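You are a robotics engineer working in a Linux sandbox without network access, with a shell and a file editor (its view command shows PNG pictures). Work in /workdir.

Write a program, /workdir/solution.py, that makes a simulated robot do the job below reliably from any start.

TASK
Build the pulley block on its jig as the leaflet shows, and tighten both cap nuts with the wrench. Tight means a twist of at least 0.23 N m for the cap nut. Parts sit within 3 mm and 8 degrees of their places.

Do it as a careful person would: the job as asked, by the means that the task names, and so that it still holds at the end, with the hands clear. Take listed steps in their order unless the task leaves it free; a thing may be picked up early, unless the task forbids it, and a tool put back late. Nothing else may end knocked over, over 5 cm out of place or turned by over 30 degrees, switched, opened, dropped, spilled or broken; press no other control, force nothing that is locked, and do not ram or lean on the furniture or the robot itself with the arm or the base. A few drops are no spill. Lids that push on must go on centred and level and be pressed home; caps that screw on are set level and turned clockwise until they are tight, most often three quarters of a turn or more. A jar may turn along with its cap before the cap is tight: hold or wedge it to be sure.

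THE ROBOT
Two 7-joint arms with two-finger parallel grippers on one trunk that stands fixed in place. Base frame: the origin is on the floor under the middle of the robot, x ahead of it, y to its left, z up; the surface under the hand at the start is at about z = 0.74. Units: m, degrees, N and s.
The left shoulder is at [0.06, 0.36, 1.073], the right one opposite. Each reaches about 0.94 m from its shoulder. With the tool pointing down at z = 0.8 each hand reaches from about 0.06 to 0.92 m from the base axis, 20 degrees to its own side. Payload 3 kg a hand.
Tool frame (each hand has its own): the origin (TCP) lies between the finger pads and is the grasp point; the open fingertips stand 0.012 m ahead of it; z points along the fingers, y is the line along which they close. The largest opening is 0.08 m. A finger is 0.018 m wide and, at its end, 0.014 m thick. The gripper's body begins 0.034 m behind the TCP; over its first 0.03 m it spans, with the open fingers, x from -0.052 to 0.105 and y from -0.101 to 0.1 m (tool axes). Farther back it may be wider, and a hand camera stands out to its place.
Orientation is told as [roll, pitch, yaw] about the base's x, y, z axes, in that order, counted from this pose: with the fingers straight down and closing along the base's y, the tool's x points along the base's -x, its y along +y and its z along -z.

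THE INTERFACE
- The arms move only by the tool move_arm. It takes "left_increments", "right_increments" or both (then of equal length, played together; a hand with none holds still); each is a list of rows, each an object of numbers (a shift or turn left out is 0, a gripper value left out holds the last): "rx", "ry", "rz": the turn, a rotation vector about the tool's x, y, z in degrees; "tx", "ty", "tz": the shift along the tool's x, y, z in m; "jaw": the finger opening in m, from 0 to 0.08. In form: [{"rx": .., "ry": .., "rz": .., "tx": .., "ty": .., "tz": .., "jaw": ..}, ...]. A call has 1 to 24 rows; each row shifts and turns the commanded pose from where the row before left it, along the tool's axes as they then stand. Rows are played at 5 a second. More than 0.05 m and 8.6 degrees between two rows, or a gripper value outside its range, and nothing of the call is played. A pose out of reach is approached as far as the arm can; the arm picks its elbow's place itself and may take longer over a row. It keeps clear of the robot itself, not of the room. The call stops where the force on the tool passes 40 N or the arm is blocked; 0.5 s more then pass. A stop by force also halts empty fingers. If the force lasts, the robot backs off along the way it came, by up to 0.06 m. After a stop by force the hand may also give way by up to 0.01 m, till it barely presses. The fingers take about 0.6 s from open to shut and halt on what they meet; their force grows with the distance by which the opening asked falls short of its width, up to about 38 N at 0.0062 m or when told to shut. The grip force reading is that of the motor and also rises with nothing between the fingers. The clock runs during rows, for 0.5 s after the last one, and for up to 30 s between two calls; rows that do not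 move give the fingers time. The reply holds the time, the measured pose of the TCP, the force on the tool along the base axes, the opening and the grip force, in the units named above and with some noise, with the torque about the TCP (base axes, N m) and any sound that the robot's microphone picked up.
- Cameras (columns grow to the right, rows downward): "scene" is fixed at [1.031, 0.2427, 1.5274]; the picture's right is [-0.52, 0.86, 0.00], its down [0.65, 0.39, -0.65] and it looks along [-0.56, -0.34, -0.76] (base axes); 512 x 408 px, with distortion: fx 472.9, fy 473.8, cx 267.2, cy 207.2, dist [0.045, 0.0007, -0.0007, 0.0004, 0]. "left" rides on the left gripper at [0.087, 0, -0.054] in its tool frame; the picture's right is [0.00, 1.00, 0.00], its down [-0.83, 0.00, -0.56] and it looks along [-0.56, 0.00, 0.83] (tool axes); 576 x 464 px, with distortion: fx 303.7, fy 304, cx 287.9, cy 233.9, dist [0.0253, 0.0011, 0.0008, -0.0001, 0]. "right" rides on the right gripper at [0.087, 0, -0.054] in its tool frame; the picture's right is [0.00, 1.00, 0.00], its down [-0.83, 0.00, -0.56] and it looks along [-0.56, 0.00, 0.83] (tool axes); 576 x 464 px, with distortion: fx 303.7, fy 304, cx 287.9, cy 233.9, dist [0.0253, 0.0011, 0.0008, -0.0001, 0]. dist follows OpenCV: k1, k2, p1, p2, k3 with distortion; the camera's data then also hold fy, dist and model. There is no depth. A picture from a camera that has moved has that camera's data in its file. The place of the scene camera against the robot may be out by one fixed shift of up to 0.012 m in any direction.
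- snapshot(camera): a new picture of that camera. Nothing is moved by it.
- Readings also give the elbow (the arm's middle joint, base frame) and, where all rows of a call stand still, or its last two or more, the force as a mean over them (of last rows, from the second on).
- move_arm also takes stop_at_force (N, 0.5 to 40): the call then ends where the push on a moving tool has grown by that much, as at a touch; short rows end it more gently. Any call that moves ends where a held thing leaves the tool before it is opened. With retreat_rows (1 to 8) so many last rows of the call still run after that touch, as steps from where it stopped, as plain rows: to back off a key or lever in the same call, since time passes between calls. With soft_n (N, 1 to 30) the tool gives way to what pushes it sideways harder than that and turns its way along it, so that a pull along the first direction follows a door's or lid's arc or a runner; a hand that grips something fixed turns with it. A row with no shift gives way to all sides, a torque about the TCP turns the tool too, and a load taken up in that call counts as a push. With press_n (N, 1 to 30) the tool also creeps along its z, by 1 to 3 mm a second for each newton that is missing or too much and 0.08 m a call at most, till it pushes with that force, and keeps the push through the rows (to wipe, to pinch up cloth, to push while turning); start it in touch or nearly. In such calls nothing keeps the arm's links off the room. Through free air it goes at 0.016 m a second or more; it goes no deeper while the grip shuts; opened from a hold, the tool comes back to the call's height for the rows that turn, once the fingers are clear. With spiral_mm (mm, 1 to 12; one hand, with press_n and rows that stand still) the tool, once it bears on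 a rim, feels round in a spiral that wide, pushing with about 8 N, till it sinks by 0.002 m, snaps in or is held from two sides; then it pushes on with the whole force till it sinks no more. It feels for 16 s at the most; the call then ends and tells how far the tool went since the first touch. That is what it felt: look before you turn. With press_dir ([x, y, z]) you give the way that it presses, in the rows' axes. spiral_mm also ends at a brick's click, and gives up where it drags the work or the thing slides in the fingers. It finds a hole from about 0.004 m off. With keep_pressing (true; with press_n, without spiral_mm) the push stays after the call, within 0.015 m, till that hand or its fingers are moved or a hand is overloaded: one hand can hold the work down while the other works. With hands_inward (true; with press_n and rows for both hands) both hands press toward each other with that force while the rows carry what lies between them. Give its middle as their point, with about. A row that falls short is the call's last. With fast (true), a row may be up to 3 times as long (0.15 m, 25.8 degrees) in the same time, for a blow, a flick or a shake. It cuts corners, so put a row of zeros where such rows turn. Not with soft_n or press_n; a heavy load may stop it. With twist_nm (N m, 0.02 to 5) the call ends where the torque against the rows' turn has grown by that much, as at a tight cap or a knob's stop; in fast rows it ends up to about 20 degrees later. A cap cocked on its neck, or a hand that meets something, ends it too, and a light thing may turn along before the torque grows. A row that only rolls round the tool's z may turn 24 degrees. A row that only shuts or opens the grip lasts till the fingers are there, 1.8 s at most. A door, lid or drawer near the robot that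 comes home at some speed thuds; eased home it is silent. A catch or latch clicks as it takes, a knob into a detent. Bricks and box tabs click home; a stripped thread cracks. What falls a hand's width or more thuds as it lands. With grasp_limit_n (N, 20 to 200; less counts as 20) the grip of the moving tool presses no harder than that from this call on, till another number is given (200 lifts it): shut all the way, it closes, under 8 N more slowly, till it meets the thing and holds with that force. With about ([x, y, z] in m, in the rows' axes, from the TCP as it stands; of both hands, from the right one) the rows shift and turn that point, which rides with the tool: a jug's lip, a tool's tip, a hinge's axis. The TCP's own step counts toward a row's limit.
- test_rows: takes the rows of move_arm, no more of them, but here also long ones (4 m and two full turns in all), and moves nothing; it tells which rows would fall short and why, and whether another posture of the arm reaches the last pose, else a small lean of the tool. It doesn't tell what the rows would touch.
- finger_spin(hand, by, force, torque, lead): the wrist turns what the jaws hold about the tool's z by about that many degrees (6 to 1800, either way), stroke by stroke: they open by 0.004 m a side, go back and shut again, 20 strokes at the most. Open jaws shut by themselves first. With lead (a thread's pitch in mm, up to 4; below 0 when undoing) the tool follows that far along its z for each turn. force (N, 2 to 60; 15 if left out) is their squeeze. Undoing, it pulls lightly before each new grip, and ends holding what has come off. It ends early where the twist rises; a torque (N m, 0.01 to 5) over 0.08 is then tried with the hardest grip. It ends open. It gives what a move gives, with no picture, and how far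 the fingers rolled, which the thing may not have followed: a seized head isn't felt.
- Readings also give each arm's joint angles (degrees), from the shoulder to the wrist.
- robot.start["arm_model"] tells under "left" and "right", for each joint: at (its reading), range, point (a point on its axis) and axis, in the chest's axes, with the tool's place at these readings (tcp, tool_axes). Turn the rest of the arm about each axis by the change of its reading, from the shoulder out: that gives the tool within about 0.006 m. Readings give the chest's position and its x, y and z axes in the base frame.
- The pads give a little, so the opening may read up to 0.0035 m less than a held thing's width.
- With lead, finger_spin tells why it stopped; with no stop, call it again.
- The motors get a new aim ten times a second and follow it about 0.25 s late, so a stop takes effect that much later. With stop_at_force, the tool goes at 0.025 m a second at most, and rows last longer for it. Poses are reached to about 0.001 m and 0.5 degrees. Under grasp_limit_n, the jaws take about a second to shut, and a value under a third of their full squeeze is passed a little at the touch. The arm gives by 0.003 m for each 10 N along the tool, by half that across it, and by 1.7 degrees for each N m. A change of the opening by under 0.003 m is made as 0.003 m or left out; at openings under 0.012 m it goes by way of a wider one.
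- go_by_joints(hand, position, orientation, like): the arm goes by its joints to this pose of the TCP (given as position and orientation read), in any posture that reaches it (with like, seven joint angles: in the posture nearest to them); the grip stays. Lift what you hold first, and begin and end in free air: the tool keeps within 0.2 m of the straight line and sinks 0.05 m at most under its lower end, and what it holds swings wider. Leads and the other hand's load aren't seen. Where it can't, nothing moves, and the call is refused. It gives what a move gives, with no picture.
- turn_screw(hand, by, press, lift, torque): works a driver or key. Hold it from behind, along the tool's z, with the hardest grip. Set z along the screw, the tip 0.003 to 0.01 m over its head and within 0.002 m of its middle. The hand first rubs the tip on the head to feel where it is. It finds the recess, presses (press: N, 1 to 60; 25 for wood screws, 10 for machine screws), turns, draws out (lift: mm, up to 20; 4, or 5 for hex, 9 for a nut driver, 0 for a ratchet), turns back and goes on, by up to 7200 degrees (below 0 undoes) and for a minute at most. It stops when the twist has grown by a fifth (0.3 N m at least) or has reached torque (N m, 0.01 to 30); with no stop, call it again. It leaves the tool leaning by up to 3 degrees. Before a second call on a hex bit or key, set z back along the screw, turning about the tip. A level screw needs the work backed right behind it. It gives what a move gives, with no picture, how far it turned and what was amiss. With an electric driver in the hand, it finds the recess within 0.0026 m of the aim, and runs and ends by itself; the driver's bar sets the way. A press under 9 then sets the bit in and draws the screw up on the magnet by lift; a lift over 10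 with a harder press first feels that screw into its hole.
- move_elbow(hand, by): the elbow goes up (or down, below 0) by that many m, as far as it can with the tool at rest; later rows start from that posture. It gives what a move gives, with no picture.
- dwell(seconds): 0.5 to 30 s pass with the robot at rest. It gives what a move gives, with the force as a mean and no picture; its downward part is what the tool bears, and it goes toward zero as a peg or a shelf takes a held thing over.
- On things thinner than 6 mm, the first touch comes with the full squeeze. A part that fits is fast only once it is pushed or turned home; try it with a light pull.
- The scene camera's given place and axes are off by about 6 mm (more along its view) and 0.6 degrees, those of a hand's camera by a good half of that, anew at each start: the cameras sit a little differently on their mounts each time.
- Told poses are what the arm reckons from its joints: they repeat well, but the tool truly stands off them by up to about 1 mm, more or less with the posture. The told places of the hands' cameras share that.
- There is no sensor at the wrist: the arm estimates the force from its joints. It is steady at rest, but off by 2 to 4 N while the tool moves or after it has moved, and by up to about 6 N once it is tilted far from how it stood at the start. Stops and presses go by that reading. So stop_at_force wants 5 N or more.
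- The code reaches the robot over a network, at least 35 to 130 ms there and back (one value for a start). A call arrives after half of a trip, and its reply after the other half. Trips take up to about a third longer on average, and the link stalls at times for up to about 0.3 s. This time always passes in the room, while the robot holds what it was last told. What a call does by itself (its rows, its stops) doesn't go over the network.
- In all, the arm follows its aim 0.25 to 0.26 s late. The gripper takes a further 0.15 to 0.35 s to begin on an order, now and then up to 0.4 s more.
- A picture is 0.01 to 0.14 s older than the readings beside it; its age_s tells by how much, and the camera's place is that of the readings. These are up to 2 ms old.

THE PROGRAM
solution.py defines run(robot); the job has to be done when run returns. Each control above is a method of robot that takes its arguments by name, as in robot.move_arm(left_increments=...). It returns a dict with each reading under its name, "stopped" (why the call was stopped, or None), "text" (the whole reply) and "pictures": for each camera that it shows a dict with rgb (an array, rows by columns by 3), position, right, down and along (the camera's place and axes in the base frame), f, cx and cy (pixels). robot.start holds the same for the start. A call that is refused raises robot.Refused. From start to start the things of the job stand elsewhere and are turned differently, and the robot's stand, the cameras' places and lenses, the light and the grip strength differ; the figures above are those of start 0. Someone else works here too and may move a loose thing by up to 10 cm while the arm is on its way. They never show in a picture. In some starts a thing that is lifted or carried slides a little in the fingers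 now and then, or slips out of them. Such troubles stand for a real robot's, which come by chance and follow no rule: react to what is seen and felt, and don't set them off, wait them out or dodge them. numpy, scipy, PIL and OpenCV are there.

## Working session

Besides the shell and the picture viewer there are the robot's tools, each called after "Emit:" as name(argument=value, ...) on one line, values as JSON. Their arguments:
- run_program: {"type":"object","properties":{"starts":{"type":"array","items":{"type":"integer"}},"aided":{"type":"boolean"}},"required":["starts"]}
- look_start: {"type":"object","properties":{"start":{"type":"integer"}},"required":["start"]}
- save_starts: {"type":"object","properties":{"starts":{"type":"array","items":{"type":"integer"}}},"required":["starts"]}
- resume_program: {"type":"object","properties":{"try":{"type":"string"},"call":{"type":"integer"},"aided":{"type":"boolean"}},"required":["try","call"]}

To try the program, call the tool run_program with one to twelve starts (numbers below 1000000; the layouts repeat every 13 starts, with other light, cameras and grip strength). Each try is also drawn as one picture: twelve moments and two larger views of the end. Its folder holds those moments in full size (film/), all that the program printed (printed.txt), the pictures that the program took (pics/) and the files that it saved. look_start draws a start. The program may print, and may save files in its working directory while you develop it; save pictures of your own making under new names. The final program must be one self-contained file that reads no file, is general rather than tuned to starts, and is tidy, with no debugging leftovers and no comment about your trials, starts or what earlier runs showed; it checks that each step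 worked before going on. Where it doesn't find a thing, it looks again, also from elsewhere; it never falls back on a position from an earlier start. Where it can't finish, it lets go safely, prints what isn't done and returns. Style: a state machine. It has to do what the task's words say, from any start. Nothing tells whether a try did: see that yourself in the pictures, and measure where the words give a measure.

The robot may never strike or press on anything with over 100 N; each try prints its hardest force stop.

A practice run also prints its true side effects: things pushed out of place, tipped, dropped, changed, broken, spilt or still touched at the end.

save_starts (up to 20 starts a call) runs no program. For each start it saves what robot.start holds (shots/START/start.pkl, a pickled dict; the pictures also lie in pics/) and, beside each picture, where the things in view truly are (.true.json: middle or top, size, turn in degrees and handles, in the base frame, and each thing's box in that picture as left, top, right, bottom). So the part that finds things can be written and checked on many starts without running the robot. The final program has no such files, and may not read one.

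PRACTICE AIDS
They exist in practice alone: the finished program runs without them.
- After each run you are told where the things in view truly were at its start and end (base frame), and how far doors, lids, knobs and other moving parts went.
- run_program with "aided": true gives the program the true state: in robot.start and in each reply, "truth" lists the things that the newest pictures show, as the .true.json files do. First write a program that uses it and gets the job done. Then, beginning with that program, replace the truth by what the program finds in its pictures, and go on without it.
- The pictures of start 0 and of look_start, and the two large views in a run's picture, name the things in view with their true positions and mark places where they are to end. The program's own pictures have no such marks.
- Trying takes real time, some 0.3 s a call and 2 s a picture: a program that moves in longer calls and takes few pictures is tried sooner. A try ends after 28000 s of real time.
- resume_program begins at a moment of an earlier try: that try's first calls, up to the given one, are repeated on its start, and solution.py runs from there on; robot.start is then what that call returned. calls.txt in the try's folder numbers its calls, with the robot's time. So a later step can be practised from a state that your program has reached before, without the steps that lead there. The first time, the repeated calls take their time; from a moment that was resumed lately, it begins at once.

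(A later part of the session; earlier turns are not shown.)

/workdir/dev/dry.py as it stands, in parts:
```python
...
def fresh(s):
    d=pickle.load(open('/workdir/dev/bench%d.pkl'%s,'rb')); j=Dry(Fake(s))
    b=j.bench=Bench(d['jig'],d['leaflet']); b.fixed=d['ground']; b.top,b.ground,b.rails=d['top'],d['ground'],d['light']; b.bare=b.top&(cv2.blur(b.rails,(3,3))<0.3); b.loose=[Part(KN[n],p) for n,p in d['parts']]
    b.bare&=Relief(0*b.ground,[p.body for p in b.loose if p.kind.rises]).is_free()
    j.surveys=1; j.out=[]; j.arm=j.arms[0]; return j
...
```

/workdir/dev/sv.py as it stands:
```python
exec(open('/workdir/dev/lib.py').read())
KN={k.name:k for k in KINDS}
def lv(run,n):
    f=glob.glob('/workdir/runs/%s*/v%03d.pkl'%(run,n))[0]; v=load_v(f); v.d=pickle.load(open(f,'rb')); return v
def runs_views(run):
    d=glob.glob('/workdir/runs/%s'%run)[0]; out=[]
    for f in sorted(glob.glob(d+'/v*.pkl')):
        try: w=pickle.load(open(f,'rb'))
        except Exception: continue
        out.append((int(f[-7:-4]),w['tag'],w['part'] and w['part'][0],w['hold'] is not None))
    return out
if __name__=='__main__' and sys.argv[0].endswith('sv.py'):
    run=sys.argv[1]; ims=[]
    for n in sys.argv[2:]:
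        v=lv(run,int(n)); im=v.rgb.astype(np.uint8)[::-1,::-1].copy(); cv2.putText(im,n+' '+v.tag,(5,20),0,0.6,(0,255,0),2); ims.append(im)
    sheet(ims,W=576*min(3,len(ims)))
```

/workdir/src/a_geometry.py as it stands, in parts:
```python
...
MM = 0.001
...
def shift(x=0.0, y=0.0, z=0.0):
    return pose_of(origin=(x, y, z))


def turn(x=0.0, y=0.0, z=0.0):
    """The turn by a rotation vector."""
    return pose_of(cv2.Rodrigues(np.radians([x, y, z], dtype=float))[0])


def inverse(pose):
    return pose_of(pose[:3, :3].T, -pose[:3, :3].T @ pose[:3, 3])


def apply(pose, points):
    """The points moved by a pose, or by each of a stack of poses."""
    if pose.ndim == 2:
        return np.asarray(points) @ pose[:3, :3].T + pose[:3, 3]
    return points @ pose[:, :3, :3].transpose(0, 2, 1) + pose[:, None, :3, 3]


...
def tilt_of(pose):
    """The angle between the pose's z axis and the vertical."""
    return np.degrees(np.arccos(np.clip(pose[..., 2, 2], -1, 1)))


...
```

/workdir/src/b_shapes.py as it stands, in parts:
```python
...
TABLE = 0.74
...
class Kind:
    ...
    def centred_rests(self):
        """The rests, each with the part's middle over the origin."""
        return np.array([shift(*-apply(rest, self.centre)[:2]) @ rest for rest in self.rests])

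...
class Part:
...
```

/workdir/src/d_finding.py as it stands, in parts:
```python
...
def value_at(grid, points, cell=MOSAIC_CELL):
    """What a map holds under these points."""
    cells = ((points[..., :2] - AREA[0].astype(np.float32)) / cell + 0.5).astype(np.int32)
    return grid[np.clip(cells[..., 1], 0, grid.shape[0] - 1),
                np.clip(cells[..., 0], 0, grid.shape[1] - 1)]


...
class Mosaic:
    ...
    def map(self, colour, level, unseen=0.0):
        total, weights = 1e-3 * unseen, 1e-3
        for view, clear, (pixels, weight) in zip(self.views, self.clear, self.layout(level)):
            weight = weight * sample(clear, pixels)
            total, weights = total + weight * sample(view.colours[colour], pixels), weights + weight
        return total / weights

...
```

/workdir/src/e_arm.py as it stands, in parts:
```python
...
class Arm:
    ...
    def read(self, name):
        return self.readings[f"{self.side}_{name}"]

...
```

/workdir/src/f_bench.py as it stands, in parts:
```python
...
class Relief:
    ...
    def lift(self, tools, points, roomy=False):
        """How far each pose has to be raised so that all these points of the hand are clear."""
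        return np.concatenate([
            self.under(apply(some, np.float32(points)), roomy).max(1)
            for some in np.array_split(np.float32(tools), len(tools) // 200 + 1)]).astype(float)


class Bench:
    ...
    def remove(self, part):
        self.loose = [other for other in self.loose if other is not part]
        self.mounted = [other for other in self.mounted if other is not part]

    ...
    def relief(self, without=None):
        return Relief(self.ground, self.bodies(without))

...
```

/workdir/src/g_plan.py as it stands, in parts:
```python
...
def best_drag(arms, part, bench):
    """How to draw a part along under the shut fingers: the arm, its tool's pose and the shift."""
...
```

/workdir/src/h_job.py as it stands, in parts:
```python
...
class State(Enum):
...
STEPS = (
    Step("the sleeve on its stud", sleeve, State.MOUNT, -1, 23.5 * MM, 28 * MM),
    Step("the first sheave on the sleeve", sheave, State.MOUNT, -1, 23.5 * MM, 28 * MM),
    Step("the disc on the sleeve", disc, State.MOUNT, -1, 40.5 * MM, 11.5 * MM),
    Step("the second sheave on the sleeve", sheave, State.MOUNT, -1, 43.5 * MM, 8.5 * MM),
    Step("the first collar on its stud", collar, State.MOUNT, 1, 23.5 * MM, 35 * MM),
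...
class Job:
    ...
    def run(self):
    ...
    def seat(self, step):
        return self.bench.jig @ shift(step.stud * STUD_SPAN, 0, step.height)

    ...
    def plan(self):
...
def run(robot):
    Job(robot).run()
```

View /tmp/b.png

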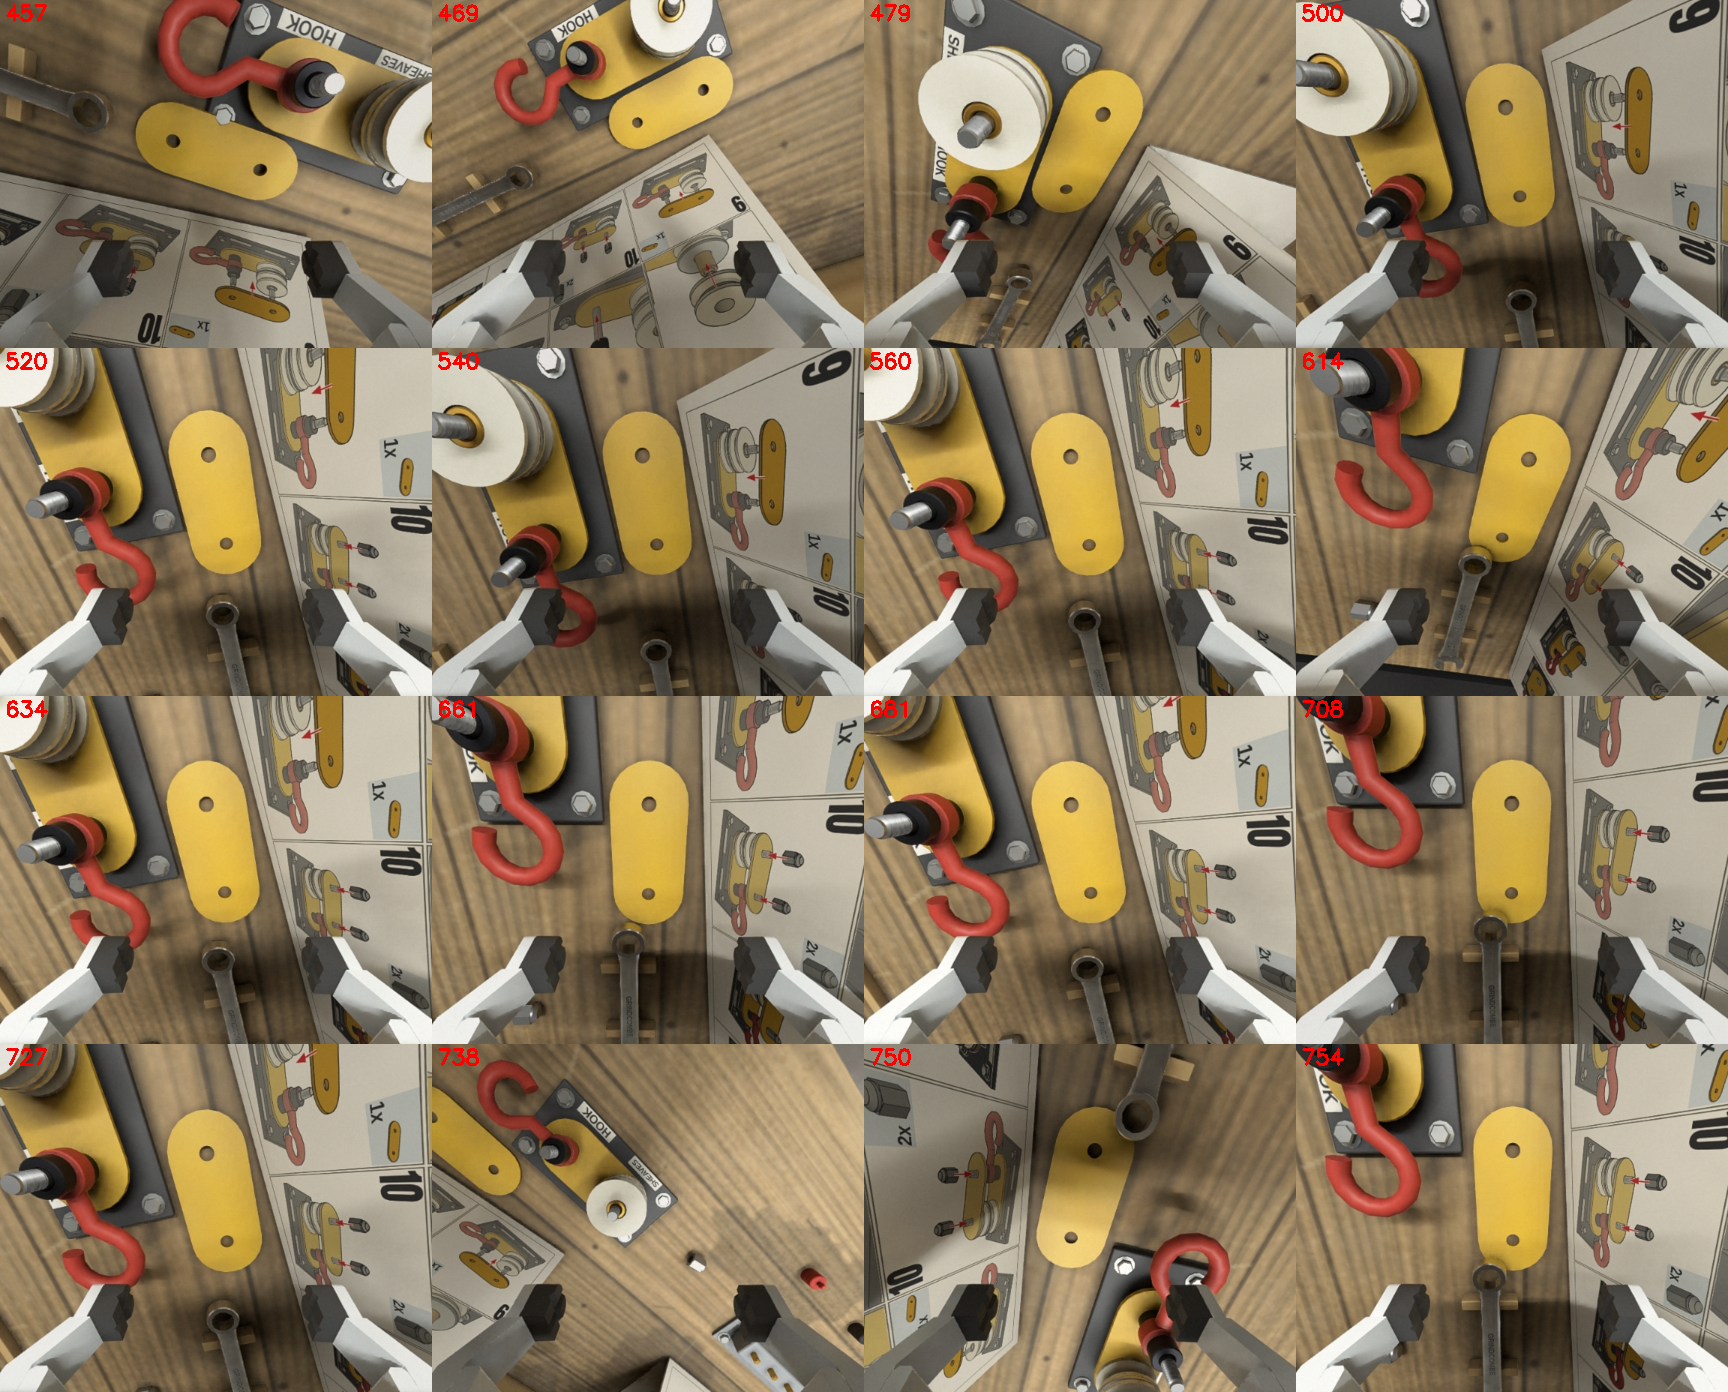

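```bash
cd /workdir && cat dev/dry2.py; cat dev/st.py; cat dev/dry.py | head -60; cat src/b_shapes.py; grep -n "ALL_ROUND =" src/*.py
```

```text
exec(open('/workdir/dev/dry.py').read())
class Dry2(Dry):
    def drag(s):
        plan=best_drag(s.arms,s.part,s.bench); s.balks=0
        if plan is None: s.out.append('NODRAG'); return State.FINISH
        s.out.append('DRAG'); s.part.pose=shift(*plan[2])@s.part.pose; s.inspected=False; return State.PLAN
    def step_done(s): s.out.append('DONE'); return State.FINISH
    def finish(s): pass
seed=int(sys.argv[1]); R=np.random.default_rng(seed)
for it in range(int(sys.argv[2])):
    n=int(R.integers(13)); k=int(R.choice([0,0,4,6,6,8,9,9,5,1,2,3,7])); j=fresh(n); j.__class__=Dry2
    b=j.bench
    for st in STEPS[:k+1]:
        b.loose.remove(next(p for p in b.loose if p.kind is st.kind))
    b.mounted=[Part(st.kind,j.seat(st)) for st in STEPS[:k]]; j.steps=list(STEPS[k:]); kind=STEPS[k].kind
    rel=b.relief()
    while 1:
        rest=kind.centred_rests[-1] if kind in (sleeve,collar) and R.random()<.8 else kind.centred_rests[R.integers(len(kind.rests))]
        xy=b.jig[:2,3]+R.normal(0,.09,2); pose=shift(*xy,TABLE)@turn(z=R.uniform(0,360))@rest
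        if rel.lift(pose[None],kind.shape.hull)[0]<1.2*MM and value_at(b.top,pose[:3,3]): break
    b.loose.append(Part(kind,pose)); j.tries[State.CHOOSE]=9; j.state=State.CHOOSE
    b.loose=[p for p in b.loose[:-1] if p.kind is not kind]+b.loose[-1:]
    t=time.time(); j.run()
    print('ok ' if j.out[-1:]==['DONE'] else 'BAD',n,k,kind.name,'at',np.round(apply(inverse(b.jig),pose[:3,3])[:2]*1e3),'t%.0f'%tilt_of(pose),' '.join(j.out),'%.0fs'%(time.time()-t),flush=True)
exec(open('/workdir/dev/sv.py').read())
class Fake:
    class Refused(Exception): pass
    def __init__(s,n): s.start=pickle.load(open('/workdir/shots/%d/start.pkl'%(n%13),'rb'))
def job(run,c):
    d=glob.glob('/workdir/runs/%s'%run)[0]; s=pickle.load(open(d+'/c%04d.pkl'%c,'rb'))
    j=Job(Fake(int(d.split('start')[-1])))
    b=j.bench=Bench(s['jig'],s['leaflet']); b.fixed=s['ground']; b.top,b.ground,b.rails=s['top'],s['ground'],s['light']
    b.bare=b.top&(cv2.blur(b.rails,(3,3))<0.3); b.loose=[Part(KN[n],p) for n,p in s['parts']]; b.mounted=[Part(KN[n],p) for n,p in s['mounted']]
    for a,(side,mount,jig) in zip(j.arms,s['arms']):
        a.mount,a.jig=mount,jig
        if side==s['arm']: j.arm=a
    for a, w in zip(j.arms, s.get('woods', [])): a.wood = w
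    for p, f in zip(b.loose, s.get('fallen', [])): p.fallen = f
    b.fixed = s.get('fixed', b.fixed)
    j.steps=list(STEPS[len(STEPS)-s['steps']:]); j.nuts={k:b.mounted[i] for k,i in s['nuts'].items()}; j.wrench_home=s['home']; j.surveys=1
    return j
def bench_image(b,marks=(),scale=1):
    h=b.relief().tight-TABLE
    im=cv2.applyColorMap(np.uint8(np.clip(np.sqrt(h/0.1),0,1)*255),cv2.COLORMAP_TURBO)[:,:,::-1].copy()
    top=b.top.repeat(2,0).repeat(2,1); im[(h<=0)&top]=(120,90,50); im[(h<=0)&~top]=(0,0,0); im[(h<=0)&(b.rails.repeat(2,0).repeat(2,1)>0.3)]=(220,200,150)
    for p in marks: cv2.circle(im,tuple(np.rint((np.array(p)[:2]-AREA[0])/MM).astype(int).tolist()),2,(255,255,255),-1)
    return cv2.resize(np.ascontiguousarray(im.transpose(1,0,2)[::-1,::-1]),None,fx=scale,fy=scale,interpolation=cv2.INTER_AREA)
exec(open('/workdir/dev/st.py').read())
R=np.random.default_rng(1)
def fresh(s):
    d=pickle.load(open('/workdir/dev/bench%d.pkl'%s,'rb')); j=Dry(Fake(s))
    b=j.bench=Bench(d['jig'],d['leaflet']); b.fixed=d['ground']; b.top,b.ground,b.rails=d['top'],d['ground'],d['light']; b.bare=b.top&(cv2.blur(b.rails,(3,3))<0.3); b.loose=[Part(KN[n],p) for n,p in d['parts']]
    b.bare&=Relief(0*b.ground,[p.body for p in b.loose if p.kind.rises]).is_free()
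    j.surveys=1; j.out=[]; j.arm=j.arms[0]; return j
def jitter(pose,mm,deg): return shift(*R.normal(0,mm*MM,2))@about_middle(Shape(Prism(circle(1),0,1)),pose,R.normal(0,deg))
class Dry(Job):
    def inspect(s): s.inspected=True; s.part.pose=jitter(s.part.pose,0.5,0.5); return State.PLAN
    def survey(s): s.out.append('SURVEY!'); return State.CHOOSE
    def pick(s):
        s.arm=s.way.arm; s.hold=nudged(inverse(s.part.pose)@s.way.tool,R.normal(0,1,6)*[4e-4,2e-4,4e-4,.3,.3,.3]); s.bench.loose.remove(s.part)
        if s.part.kind is wrench and s.wrench_home is None: s.wrench_home=s.part.pose
        s.out.append('%s %s%.0f c%.1f'%(s.part.kind.name[-4:],s.arm.side[0],180-tilt_of(s.way.tool),s.way.cost)+('x%d'%(s.way.grip.frame[0,3]*1e3) if s.part.kind is wrench else '')); return State.CARRY
    def lay_down(s,pose):
        s.out.append('LAY(%d,%d,y%d,t%d)'%(*pose[:2,3]*1e3,heading(pose[:,0]),tilt_of(pose))); s.hold=None; s.part.pose=jitter(pose,1,2); s.inspected=False; s.bench.loose.append(s.part)
    def mount(s):
        s.part.pose=s.end.pose; s.hold=None; s.bench.mounted.append(s.part)
        if s.part.kind is nut: s.part.pose=s.seat(s.steps[0])@turn(z=R.uniform(0,60)); s.nuts[s.steps[0].stud]=s.part; s.part.need=R.uniform(26,42)
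        s.out.append('|'); return s.step_done()
    def fit(s):
        n=s.nuts[s.steps[0].stud]; a=min(s.end.swing,n.need); n.need-=a; n.pose=n.pose@turn(z=-a); s.out.append('fit c%.1f y%d s%d'%(s.end.cost,heading(s.end.pose[:,0]),s.end.swing)); return s.step_done() if n.need<=0 else State.CARRY
    def put_back(s):
        p,lift=s.end.pose,s.end.lift; s.out.append('back t%.0f +%.0f'%(tilt_of(p),lift*1e3)); s.hold=None; return s.step_done()
    def finish(s): s.out.append('LEFT %d'%len(s.steps) if s.steps else 'OK')
if sys.argv[0].endswith('dry.py'):
    for n in map(int,sys.argv[1:]):
        t=time.time(); j=fresh(n%13)
        if n>=13:
            j.bench.mounted=[Part(s.kind,j.seat(s)@turn(z=R.uniform(0,60)*(s.kind is nut))) for s in STEPS[:10]]; j.steps=list(STEPS[10:]); j.bench.loose=[p for p in j.bench.loose if p.kind is wrench]
            j.nuts={-1:j.bench.mounted[8],1:j.bench.mounted[9]}
            for p in j.nuts.values(): p.need=R.uniform(26,42)
        j.state=State.CHOOSE; j.run(); print(n,' '.join(j.out),'%.0fs'%(time.time()-t),flush=True)


# ---------------------------------------------------------------------------
# The shapes of the things (mm). A part's origin is the middle of its underside.
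# ---------------------------------------------------------------------------

TABLE = 0.74
STUD_SPAN = 36 * MM
STUD_TOP = 79.3 * MM
RAIL_HEIGHT = 10 * MM
LEAFLET_SLOPE, LEAFLET_TOP = 1.72, 0.27
BOARD_TOP = 0.41        # the height of the board at the back of the bench
ALONG_X = pose_of(np.array([[0, 0, 1], [1, 0, 0], [0, 1, 0]]))     # outline in y and z
ALONG_Y = pose_of(np.array([[1, 0, 0], [0, 0, -1], [0, 1, 0]]))    # outline in x and z


def ring(diameter, hole, low, high, **options):
    return Prism(circle(diameter), low, high, [circle(hole)], **options)


def hexagon(across_flats):
    return circle(across_flats / np.cos(np.pi / 6), count=6)


def wrench_shape():
    along = np.array([12, 25, 40, 60, 110, 140, 165])
    half = np.array([18.5, 16, 16.2, 16.2, 17.8, 20, 26]) / 2
    handle = np.vstack([np.c_[along, -half], np.c_[along, half][::-1]])
    slot = [[16.8, -8.6], [-3, -8.6], [-7.1, 0], [-3, 8.6], [16.8, 8.6]]
    head = Prism(np.vstack([arc(19.4, 50, 310), slot]), -3, 2.5, shows="top")
    socket = arc(9.65, 0, 360, count=13)
    return Shape(Prism(circle(26.15), -5.1, 6, [socket[:-1]], shows="top", spacing=1),
                 Lines(np.c_[socket, np.full(13, -5.1)], np.c_[arc(13.9, 45, 315), np.full(24, 4.9)]),
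                 Prism(handle, -2.6, 1, shows="top"),
                 Placed(head, shift(182.2 * MM, 0.5 * MM) @ turn(z=15.4)))


JIG = Shape(
    Prism(rectangle(-84, 84, -44, 44), 0, 8.2, shows="top", spacing=4),
    Prism(stadium(129.7, 58), 8.2, 23.5, shows="top", spacing=3),
    *[Prism(rectangle(x - 22, x + 22, -43.6, -32.4), 0, 8.5, shows="top", spacing=3)
      for x in (-36, 36)],
    *[Prism(circle(9.8, (x, 0)), 23.5, 78, shows="sides") for x in (-36, 36)],
    *[Prism(circle(7.9, (x, 0)), 78, 79.1, shows="top", spacing=1) for x in (-36, 36)])
BOLTS = Shape(*[Prism(outline + (x, y), 8, top, shows="top") for x in (-72.2, 72.2) for y in (-32, 32)
                for outline, top in ((circle(17.7), 8.7), (hexagon(10.5), 14.6))])
LEAFLET = Shape(Placed(Prism(rectangle(-210, 210, 0, 300), -3, 0, shows="top", spacing=6),
                       shift(z=6 * MM) @ turn(x=59.7)))
LEAFLET_FOOT = Shape(Prism(rectangle(-210, 210, 0, 30), 0, 6))
SLEEVE = Shape(ring(17.8, 11.5, 0, 36.4, spacing=1))
SHEAVE = Shape(ring(56.2, 18.5, 13.9, 16.4, shows="top"), ring(46, 18.5, 0, 14, shows=""),
               Prism(circle(56.2), 0, 2.5, shows="top"))
DISC = Shape(ring(55.8, 20.1, 0, 3, shows="top"))
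COLLAR = Shape(ring(21.9, 11.6, 0.5, 11.1, spacing=1))
HOOK = Shape(ring(27.2, 11.3, 0, 13, spacing=1.5),
             Tube(np.vstack([[[12, 0], [33, 0]], arc(20.8, 132.5, -117.5, (60.3, -2.1))]), 6.5, 12))
PLATE = Shape(Prism(stadium(130.2, 58.2), 0, 4, [circle(10.7, (x, 0)) for x in (-36, 36)],
                    shows="top"))
NUT = Shape(Prism(hexagon(17), 0, 16.2, [circle(10.3)], spacing=1),
            Prism(circle(16.4), 16.2, 18, shows="top", spacing=1),
            Prism(circle(10.6), 18, 21.4, shows="top", spacing=1))
WRENCH = wrench_shape()

BITE = 5 * MM           # how far ahead of the TCP the pads take hold
FINGER = Shape(Placed(Prism([[0, 10], [0, -6], [4, -7], [12, -36], [28, -36], [25, -24],
                             [14.5, -4], [14.5, 10]], -9, 9), ALONG_X))
FINGER_BULK = Placed(Prism([[0, 12], [0, -34], [27, -34], [26, -24], [14.5, -4], [14.5, 12]], -9, 9),
                     ALONG_X).hull(4 * MM)
HAND_BULK = np.vstack([
    Placed(Prism([[-21, -34], [21, -34], [21, -35], [-21, -35]], -94, 94), ALONG_Y).hull(8 * MM),
    Placed(Prism([[-26, -43], [26, -43], [31, -105], [-31, -105]], -102, 102), ALONG_Y).hull(0.02),
    Placed(Prism([[-53, -37], [-26, -37], [-26, -85], [-53, -85]], -16, 16), ALONG_Y).hull(9 * MM),
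    Placed(Prism([[28, -84], [70, -51], [89, -38], [109, -69], [90, -84]], -18, 18),
           ALONG_Y).hull(9 * MM),
    Prism(circle(120), -290, -105).hull(0.04)])


def fingers_at(tool, opening):
    return [(FINGER, tool @ turn(z=side) @ shift(y=opening / 2)) for side in (0, 180)]


def hand_points(*openings):
    """Points on the outside of the hand, with its fingers at each of these openings."""
    return np.vstack([HAND_BULK] + [(FINGER_BULK + [0, opening / 2, 0]) * [1, side, 1]
                                    for opening in openings for side in (-1, 1)])


def finger_marks(opening):
    """The edges of the pads that the hand's own camera sees."""
    lines = np.array([[[8.6, 9.63, -4], [8.6, 9.63, 7]], [[9.07, 1, 9.69], [9.07, 8.5, 9.69]],
                      [[-6, 8.28, -5.28], [6, 8.28, -5.28]], [[-8.85, 1, -5.1], [-8.85, 7, -5.1]],
                      [[8.7, 14.43, -3], [8.7, 14.43, 7]]]) + [0, opening / 2 / MM, 0]
    return Shape(Lines(*lines, *(lines * [1, -1, 1])))


# ---------------------------------------------------------------------------
# The kinds of part
# ---------------------------------------------------------------------------

def on_side(radius, length):
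    return shift(z=radius * MM) @ turn(y=90) @ shift(z=-length / 2 * MM) @ turn(z=90)


def twins(step, height=None):
    """The turns about the z axis by steps and, given a part's height, the same upside down."""
    flips = [EYE] if height is None else [EYE, shift(z=height * MM) @ turn(x=180)]
    return np.array([flip @ turn(z=yaw) for flip in flips for yaw in range(0, 360, step)])


@dataclass(frozen=True, eq=False)
class Grip:
    frame: np.ndarray   # in the part's frame: where the pads bear; they close along its y axis
    width: float
    cost: float
    firm: bool          # a grip that is not firm serves only for moving the part about the table
    play: float = 9 * MM    # by how much the fingers open wider than that
    give: float = 4 * MM    # by how much they may shut beyond it
    slack: float = 5.5 * MM     # how much higher they still hold well

    @property
    def opening(self):
        return self.width + self.play


def grips(width, places, yaws, cost=0.0, firm=True, **more):
    return tuple(Grip(shift(x * MM, 0, z * MM) @ turn(z=yaw), width * MM, cost, firm, **more)
                 for x, z in places for yaw in yaws)


@dataclass(frozen=True, eq=False)
class Kind:
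    name: str
    shape: Shape
    colour: str
    level: float        # the height at which it shows best on a map
    far_share: float    # the share of its edges that a survey's pictures show at the least
    share: float        # the same for pictures from close by
    period: float       # the turn about its z axis that brings it onto itself; 0 if it is round
    twins: np.ndarray   # the ways in which it may be put on its stud
    grips: tuple
    rests: tuple = (EYE,)       # the ways in which it comes to rest on the table
    rises: tuple = ()           # how much higher it may lie, on rails or rests
    play: tuple = (0.3 * MM, 0.3, 0.3)      # how far it may be off these: in height, roll and pitch

    @cached_property
    def centre(self):
        return np.mean(self.shape.bounds, axis=0)

    @cached_property
    def reach(self):
        """How far it extends from its middle."""
        return np.linalg.norm(self.shape.hull - self.centre, axis=1).max()

    @cached_property
    def centred_rests(self):
        """The rests, each with the part's middle over the origin."""
        return np.array([shift(*-apply(rest, self.centre)[:2]) @ rest for rest in self.rests])

    def shows_yaw(self, pose):
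        return self.period > 0 or 45 < tilt_of(pose) < 135


ALL_ROUND = range(0, 360, 15)
HANDLE = {"play": 14 * MM, "slack": 1.5 * MM}
plate = Kind("cheek plate", PLATE, "yellow", 8 * MM, 0.55, 0.55, 180, twins(180),
             grips(58, [(0, 2)], (0, 180)) + grips(58, [(-22, 2), (22, 2)], (0, 180), 1, False),
             rises=(5 * MM, 10 * MM), play=(3 * MM, 4, 2))
wrench = Kind("wrench", WRENCH, "grey", 15 * MM, 0.42, 0.4, 360, twins(60),
              grips(17.5, [(72, 0)], [0], **HANDLE) + grips(17.5, [(60, 0)], [0], 1, **HANDLE)
              + grips(17.5, [(72, 0), (92, 0), (112, 0)], (0, 180), 0.3, False, **HANDLE),
              (shift(z=5.2 * MM),), rises=(12 * MM,), play=(1.5 * MM, 1, 2))
hook = Kind("hook", HOOK, "red", 8 * MM, 0.42, 0.42, 360, twins(360, 13),
            grips(27, [(0, 6.5)], (0, 180)) + grips(27, [(0, 6.5)], (-30, 30, 150, 210), 1),
            (EYE, shift(z=13 * MM) @ turn(x=180)))
sheave = Kind("sheave", SHEAVE, "pale", 15 * MM, 0.62, 0.6, 0, twins(15),
              grips(56, [(0, 11)], ALL_ROUND))
disc = Kind("disc", DISC, "grey", 8 * MM, 0.55, 0.5, 0, twins(15), grips(56, [(0, 1.5)], ALL_ROUND),
            rises=(5 * MM, 10 * MM), play=(3 * MM, 4, 4))
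sleeve = Kind("sleeve", SLEEVE, "yellow", 15 * MM, 0.54, 0.48, 0, twins(15, 36.4),
              grips(18, [(0, 25), (0, 11.4)], ALL_ROUND), (EYE, on_side(8.9, 36.4)))
collar = Kind("collar", COLLAR, "dark", 8 * MM, 0.55, 0.47, 0, twins(15, 11.6),
              grips(22, [(0, 5.8)], ALL_ROUND) + grips(22, [(0, 9.5)], ALL_ROUND, 1.5),
              (EYE, on_side(10.9, 11.6)))
nut = Kind("cap nut", NUT, "pale", 15 * MM, 0.25, 0.32, 60, twins(15),
           grips(17, [(0, 10)], range(0, 360, 60)) + grips(19, [(0, 10)], range(30, 360, 60), 1)
           + tuple(Grip(turn(z=yaw) @ shift(aside * MM, 0, 10.7 * MM) @ turn(x=side), 21.5 * MM,
                        2 + aside / 10, False)
                   for yaw, aside in ((0, 0), (0, 6), (180, 6)) for side in (-90, 90)),
           (on_side(8.5, 21), EYE))
KINDS = plate, wrench, hook, sheave, disc, sleeve, collar, nut      # the plainest to see come first


@dataclass(eq=False)
class Part:
    kind: Kind
    pose: np.ndarray
    fallen: bool = False    # whether it may lie askew, or on top of something

    @property
    def body(self):
        return self.kind.shape, self.pose

    @property
    def middle(self):
        return apply(self.pose, self.kind.centre)
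src/b_shapes.py:163:ALL_ROUND = range(0, 360, 15)
```

```bash
cd /workdir && head -20 dev/sv.py; cat > dev/dry3.py <<'EOF'
exec(open('/workdir/dev/dry.py').read())
class Dry2(Dry):
    def drag(s):
        t=time.time(); plan=best_drag(s.arms,s.part,s.bench); s.balks=0
        if plan is None: s.out.append('NODRAG'); return State.FINISH
        s.out.append('DRAG(%d,%d %.0fs)'%(*(plan[2]@s.bench.jig[:3,:2]*1e3),time.time()-t)); s.part.pose=shift(*plan[2])@s.part.pose; s.inspected=False; return State.PLAN
    def pick(s): s.out.append('c%.1f'%s.way.cost); s.out.append('DONE'); return State.FINISH
    def finish(s): pass
def case(seed):
    R=np.random.default_rng(seed)
    n=int(R.integers(13)); k=int(R.choice([0,4,6,8,9,5,1,2,3,7,7,7,10])); j=fresh(n); j.__class__=Dry2
    b=j.bench
    for st in STEPS[:k+1]:
        b.loose.remove(next(p for p in b.loose if p.kind is st.kind))
    b.mounted=[Part(st.kind,j.seat(st)) for st in STEPS[:k]]; j.steps=list(STEPS[k:]); kind=STEPS[k].kind
    if kind is wrench: j.nuts={-1:b.mounted[8],1:b.mounted[9]}
    rel=b.relief()
    while 1:
        rest=kind.centred_rests[-1] if kind in (sleeve,collar) and R.random()<.8 else kind.centred_rests[R.integers(len(kind.rests))]
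        loc=np.array([R.normal(0,.08),R.uniform(0.04,0.16),0]); xy=apply(b.jig,loc)[:2]; pose=shift(*xy,TABLE)@turn(z=R.uniform(0,360))@rest
        if rel.lift(pose[None],kind.shape.hull)[0]<1.2*MM and value_at(b.top,pose[:3,3]): break
    b.loose.append(Part(kind,pose)); j.tries[State.CHOOSE]=9; j.state=State.CHOOSE
    b.loose=[p for p in b.loose[:-1] if p.kind is not kind]+b.loose[-1:]
    return j,n,k,kind,pose
if sys.argv[0].endswith('dry3.py'):
  for seed in (range(*map(int,sys.argv[1].split(':'))) if ':' in sys.argv[1] else map(int,sys.argv[1:])):
    j,n,k,kind,pose=case(seed); b=j.bench
    t=time.time(); j.run()
    print('ok ' if j.out[-1:]==['DONE'] else 'BAD',seed,'L%d'%n,k,kind.name,'at',np.round(apply(inverse(b.jig),pose[:3,3])[:2]*1e3),'t%.0f'%tilt_of(pose),' '.join(j.out),'%.0fs'%(time.time()-t),flush=True)
EOF
export OMP_NUM_THREADS=1; (timeout 550 python dev/dry3.py 0:50 > /tmp/d0.txt 2>&1 & timeout 550 python dev/dry3.py 50:100 > /tmp/d1.txt 2>&1; wait); cat /tmp/d0.txt /tmp/d1.txt | cut -c1-230
```

```text
exec(open('/workdir/dev/lib.py').read())
KN={k.name:k for k in KINDS}
def lv(run,n):
    f=glob.glob('/workdir/runs/%s*/v%03d.pkl'%(run,n))[0]; v=load_v(f); v.d=pickle.load(open(f,'rb')); return v
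def runs_views(run):
    d=glob.glob('/workdir/runs/%s'%run)[0]; out=[]
    for f in sorted(glob.glob(d+'/v*.pkl')):
        try: w=pickle.load(open(f,'rb'))
        except Exception: continue
        out.append((int(f[-7:-4]),w['tag'],w['part'] and w['part'][0],w['hold'] is not None))
    return out
if __name__=='__main__' and sys.argv[0].endswith('sv.py'):
    run=sys.argv[1]; ims=[]
    for n in sys.argv[2:]:
        v=lv(run,int(n)); im=v.rgb.astype(np.uint8)[::-1,::-1].copy(); cv2.putText(im,n+' '+v.tag,(5,20),0,0.6,(0,255,0),2); ims.append(im)
    sheet(ims,W=576*min(3,len(ims)))
ok  0 L11 3 sheave at [17. 77.] t0 c3.9 DONE 1s
ok  1 L6 1 sheave at [41. 75.] t0 c3.2 DONE 1s
ok  2 L10 8 cap nut at [102.  66.] t90 c4.0 DONE 2s
BAD 3 L10 4 collar at [-162.   53.] t90 NODRAG 5s
BAD 4 L9 10 wrench at [-199.   91.] t0 DRAG(38,-10 3s) DRAG(-59,0 3s) DRAG(39,0 3s) DRAG(-59,0 3s) DRAG(39,0 3s) DRAG(-59,0 3s) DRAG(59,0 3s) DRAG(-39,0 4s) DRAG(39,0 3s) DRAG(-59,0 4s) DRAG(59,0 3s) DRAG(-59,0 3s) DRAG(59,0 3s) D
ok  5 L8 7 cheek plate at [-147.   63.] t0 c3.3 DONE 0s
ok  6 L5 1 sheave at [28. 93.] t0 c3.1 DONE 1s
ok  7 L12 3 sheave at [-74. 101.] t0 c0.9 DONE 0s
ok  8 L9 9 cap nut at [-15.  93.] t0 c3.8 DONE 0s
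ok  9 L5 7 cheek plate at [-163.   48.] t0 c1.9 DONE 0s
ok  10 L10 10 wrench at [263. 126.] t0 c8.4 DONE 2s
ok  11 L1 4 collar at [102.  48.] t90 c7.1 DONE 1s
ok  12 L7 8 cap nut at [59. 62.] t0 c2.9 DONE 0s
ok  13 L11 7 cheek plate at [-145.   70.] t0 DRAG(-15,-57 4s) c0.8 DONE 5s
ok  14 L1 7 cheek plate at [-33.  85.] t0 DRAG(-59,0 3s) c2.9 DONE 4s
ok  15 L12 7 cheek plate at [-130.   43.] t0 c1.3 DONE 0s
ok  16 L7 2 disc at [-114.  123.] t0 DRAG(-34,-20 4s) c3.7 DONE 4s
BAD 17 L9 7 cheek plate at [16. 89.] t0 DRAG(59,0 3s) DRAG(-59,0 3s) DRAG(39,0 3s) DRAG(-59,0 3s) DRAG(59,0 3s) DRAG(-39,0 3s) DRAG(59,0 3s) DRAG(-59,0 3s) DRAG(39,0 3s) DRAG(-39,0 3s) DRAG(59,0 3s) DRAG(-59,0 3s) DRAG(59,0 3s) DR
ok  18 L11 5 hook at [-110.   10.] t0 DRAG(-30,-51 3s) c3.1 DONE 4s
ok  19 L7 5 hook at [143.  16.] t180 c1.8 DONE 0s
BAD 20 L11 8 cap nut at [118. 112.] t90 NODRAG 4s
ok  21 L3 7 cheek plate at [-126.  142.] t0 DRAG(-29,-52 3s) c5.3 DONE 4s
BAD 22 L10 9 cap nut at [-104.  118.] t0 NODRAG 4s
ok  23 L0 7 cheek plate at [-139.   57.] t0 DRAG(-42,-42 4s) c5.6 DONE 5s
BAD 24 L4 9 cap nut at [-93. 101.] t0 NODRAG 5s
BAD 25 L6 6 collar at [-37.  84.] t90 NODRAG 3s
ok  26 L11 1 sheave at [ 5. 81.] t0 c4.9 DONE 0s
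ok  27 L0 7 cheek plate at [-159.   61.] t0 c4.0 DONE 1s
ok  28 L8 7 cheek plate at [-216.   80.] t0 c5.1 DONE 1s
ok  29 L12 0 sleeve at [-1. 85.] t90 c4.4 DONE 0s
ok  30 L1 8 cap nut at [-78. 111.] t0 c4.9 DONE 1s
ok  31 L7 7 cheek plate at [-170.   87.] t0 c3.4 DONE 0s
BAD 32 L11 6 collar at [-7. 81.] t90 NODRAG 3s
ok  33 L11 5 hook at [-77.  72.] t180 DRAG(-52,-29 3s) c2.9 DONE 4s
ok  34 L0 0 sleeve at [39. 98.] t0 c1.8 DONE 1s
ok  35 L1 9 cap nut at [ 9. 89.] t90 c6.4 DONE 2s
BAD 36 L4 6 collar at [-26.  91.] t90 NODRAG 4s
BAD 37 L2 7 cheek plate at [76. 94.] t0 DRAG(-38,-10 3s) DRAG(39,0 3s) DRAG(-59,0 3s) DRAG(59,0 4s) DRAG(-39,0 3s) DRAG(39,0 3s) DRAG(-59,0 4s) DRAG(59,0 3s) DRAG(-39,0 3s) DRAG(39,0 3s) DRAG(-39,0 3s) DRAG(39,0 3s) DRAG(-59,0 3s)
ok  38 L3 1 sheave at [-151.  140.] t0 c4.2 DONE 0s
ok  39 L12 1 sheave at [-118.   67.] t0 c1.5 DONE 1s
ok  40 L7 7 cheek plate at [-115.  102.] t0 DRAG(-51,-30 3s) c4.4 DONE 4s
ok  41 L8 10 wrench at [-200.   75.] t0 c4.3 DONE 0s
ok  42 L1 7 cheek plate at [-118.   98.] t0 c1.0 DONE 0s
ok  43 L6 3 sheave at [-159.   67.] t0 c1.0 DONE 0s
ok  44 L8 4 collar at [69. 57.] t90 c3.6 DONE 1s
ok  45 L12 2 disc at [55. 89.] t0 c0.3 DONE 0s
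ok  46 L6 7 cheek plate at [-157.   61.] t0 DRAG(-10,-38 4s) DRAG(-15,-57 4s) c1.1 DONE 9s
ok  47 L1 7 cheek plate at [-172.  124.] t0 DRAG(42,-42 4s) c1.3 DONE 5s
ok  48 L1 5 hook at [-69. 101.] t180 c3.9 DONE 1s
ok  49 L0 9 cap nut at [-47. 112.] t90 c7.2 DONE 2s
BAD 50 L10 7 cheek plate at [-203.   67.] t0 NODRAG 6s
ok  51 L4 10 wrench at [198.   6.] t0 c15.2 DONE 1s
ok  52 L12 3 sheave at [-26.  97.] t0 c1.2 DONE 0s
ok  53 L9 0 sleeve at [124. 123.] t90 c5.4 DONE 1s
BAD 54 L4 6 collar at [-48.  50.] t90 NODRAG 5s
BAD 55 L12 7 cheek plate at [91. 92.] t0 DRAG(-38,-10 3s) DRAG(38,10 3s) DRAG(-38,-10 3s) DRAG(38,10 3s) DRAG(-38,-10 3s) DRAG(-59,0 3s) DRAG(59,0 3s) DRAG(-59,0 3s) DRAG(-59,0 3s) DRAG(-57,-15 3s) DRAG(-34,20 3s) DRAG(34,-20 3s) 
ok  56 L4 7 cheek plate at [-192.   64.] t0 DRAG(29,-51 3s) c0.6 DONE 4s
ok  57 L0 3 sheave at [-32.  75.] t0 c1.9 DONE 0s
ok  58 L6 9 cap nut at [-169.   65.] t0 c2.6 DONE 0s
BAD 59 L10 2 disc at [-125.   58.] t0 NODRAG 4s
ok  60 L2 9 cap nut at [ 86. 123.] t90 c5.1 DONE 1s
BAD 61 L5 9 cap nut at [-90. 160.] t0 NODRAG 4s
ok  62 L5 2 disc at [-118.  134.] t0 DRAG(-15,-57 3s) c1.5 DONE 4s
ok  63 L5 2 disc at [16. 90.] t0 c3.5 DONE 0s
BAD 64 L6 10 wrench at [99. 95.] t0 NODRAG 3s
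ok  65 L2 0 sleeve at [ 96. 129.] t90 c5.3 DONE 1s
BAD 66 L12 10 wrench at [144.  96.] t0 DRAG(-59,0 3s) DRAG(-57,-15 3s) DRAG(-59,0 3s) DRAG(59,0 3s) DRAG(-59,0 3s) DRAG(59,0 4s) DRAG(-57,-15 4s) DRAG(34,19 3s) DRAG(-57,-15 3s) DRAG(59,0 3s) DRAG(-38,10 3s) DRAG(38,-10 3s) DRAG(-
ok  67 L10 5 hook at [232. 109.] t180 DRAG(-57,-15 3s) DRAG(57,15 4s) DRAG(59,0 3s) c5.9 DONE 12s
ok  68 L6 1 sheave at [56. 77.] t0 c2.3 DONE 0s
ok  69 L0 2 disc at [-113.   80.] t0 c1.4 DONE 0s
ok  70 L8 9 cap nut at [-117.   65.] t0 c2.0 DONE 0s
BAD 71 L12 8 cap nut at [ -6. 126.] t90 NODRAG 4s
ok  72 L12 7 cheek plate at [-112.   77.] t0 c2.2 DONE 1s
BAD 73 L10 1 sheave at [-144.  153.] t0 NODRAG 4s
ok  74 L2 7 cheek plate at [-174.   46.] t0 c5.1 DONE 1s
BAD 75 L8 6 collar at [103.  97.] t90 NODRAG 3s
ok  76 L7 7 cheek plate at [-127.   60.] t0 DRAG(-29,-52 4s) c3.3 DONE 4s
ok  77 L0 7 cheek plate at [-126.   59.] t0 c1.9 DONE 0s
ok  78 L9 5 hook at [-35.  77.] t180 DRAG(59,0 3s) DRAG(38,10 3s) DRAG(-59,0 3s) DRAG(59,0 3s) DRAG(-39,0 3s) DRAG(38,-10 4s) c7.0 DONE 23s
BAD 79 L1 7 cheek plate at [ 62. 104.] t0 DRAG(59,0 3s) DRAG(59,0 3s) DRAG(-59,0 3s) DRAG(-38,-10 3s) DRAG(-59,0 3s) DRAG(59,0 3s) DRAG(-39,0 3s) DRAG(38,-10 3s) DRAG(-59,0 3s) DRAG(59,0 3s) DRAG(-59,0 3s) DRAG(57,15 3s) DRAG(-38,
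BAD 80 L11 7 cheek plate at [-197.  143.] t0 NODRAG 4s
ok  81 L0 5 hook at [-150.   72.] t180 c5.2 DONE 0s
ok  82 L9 10 wrench at [175.  55.] t0 DRAG(-59,0 3s) DRAG(57,15 3s) DRAG(-59,0 3s) DRAG(59,0 3s) DRAG(-34,-19 3s) DRAG(57,15 3s) DRAG(-38,-10 3s) DRAG(39,0 3s) c12.6 DONE 29s
ok  83 L9 9 cap nut at [-3. 77.] t0 c4.1 DONE 0s
ok  84 L8 7 cheek plate at [-184.  119.] t0 DRAG(20,-34 3s) DRAG(10,-38 3s) c4.2 DONE 8s
ok  85 L9 0 sleeve at [-61.  85.] t90 c8.3 DONE 0s
ok  86 L12 3 sheave at [ 9. 88.] t0 c1.8 DONE 0s
ok  87 L8 2 disc at [-107.   78.] t0 c2.4 DONE 0s
ok  88 L6 6 collar at [78. 83.] t90 c4.6 DONE 0s
BAD 89 L11 2 disc at [ 9. 76.] t0 NODRAG 3s
BAD 90 L8 9 cap nut at [-12.  80.] t90 NODRAG 4s
ok  91 L9 8 cap nut at [-100.   66.] t90 c3.2 DONE 2s
ok  92 L5 2 disc at [-81.  82.] t0 c1.8 DONE 0s
ok  93 L12 10 wrench at [175.  25.] t0 DRAG(51,-30 3s) c2.5 DONE 4s
BAD 94 L0 8 cap nut at [-10. 108.] t0 NODRAG 4s
ok  95 L5 2 disc at [  2. 100.] t0 DRAG(59,0 3s) c1.3 DONE 4s
BAD 96 L10 7 cheek plate at [-166.  151.] t0 NODRAG 3s
ok  97 L1 3 sheave at [ 93. 102.] t0 c0.9 DONE 0s
ok  98 L4 10 wrench at [126. 100.] t0 DRAG(59,0 3s) DRAG(59,0 3s) DRAG(59,0 3s) DRAG(49,-86 3s) c1.9 DONE 15s
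ok  99 L12 1 sheave at [-37. 101.] t0 c2.3 DONE 0s
```

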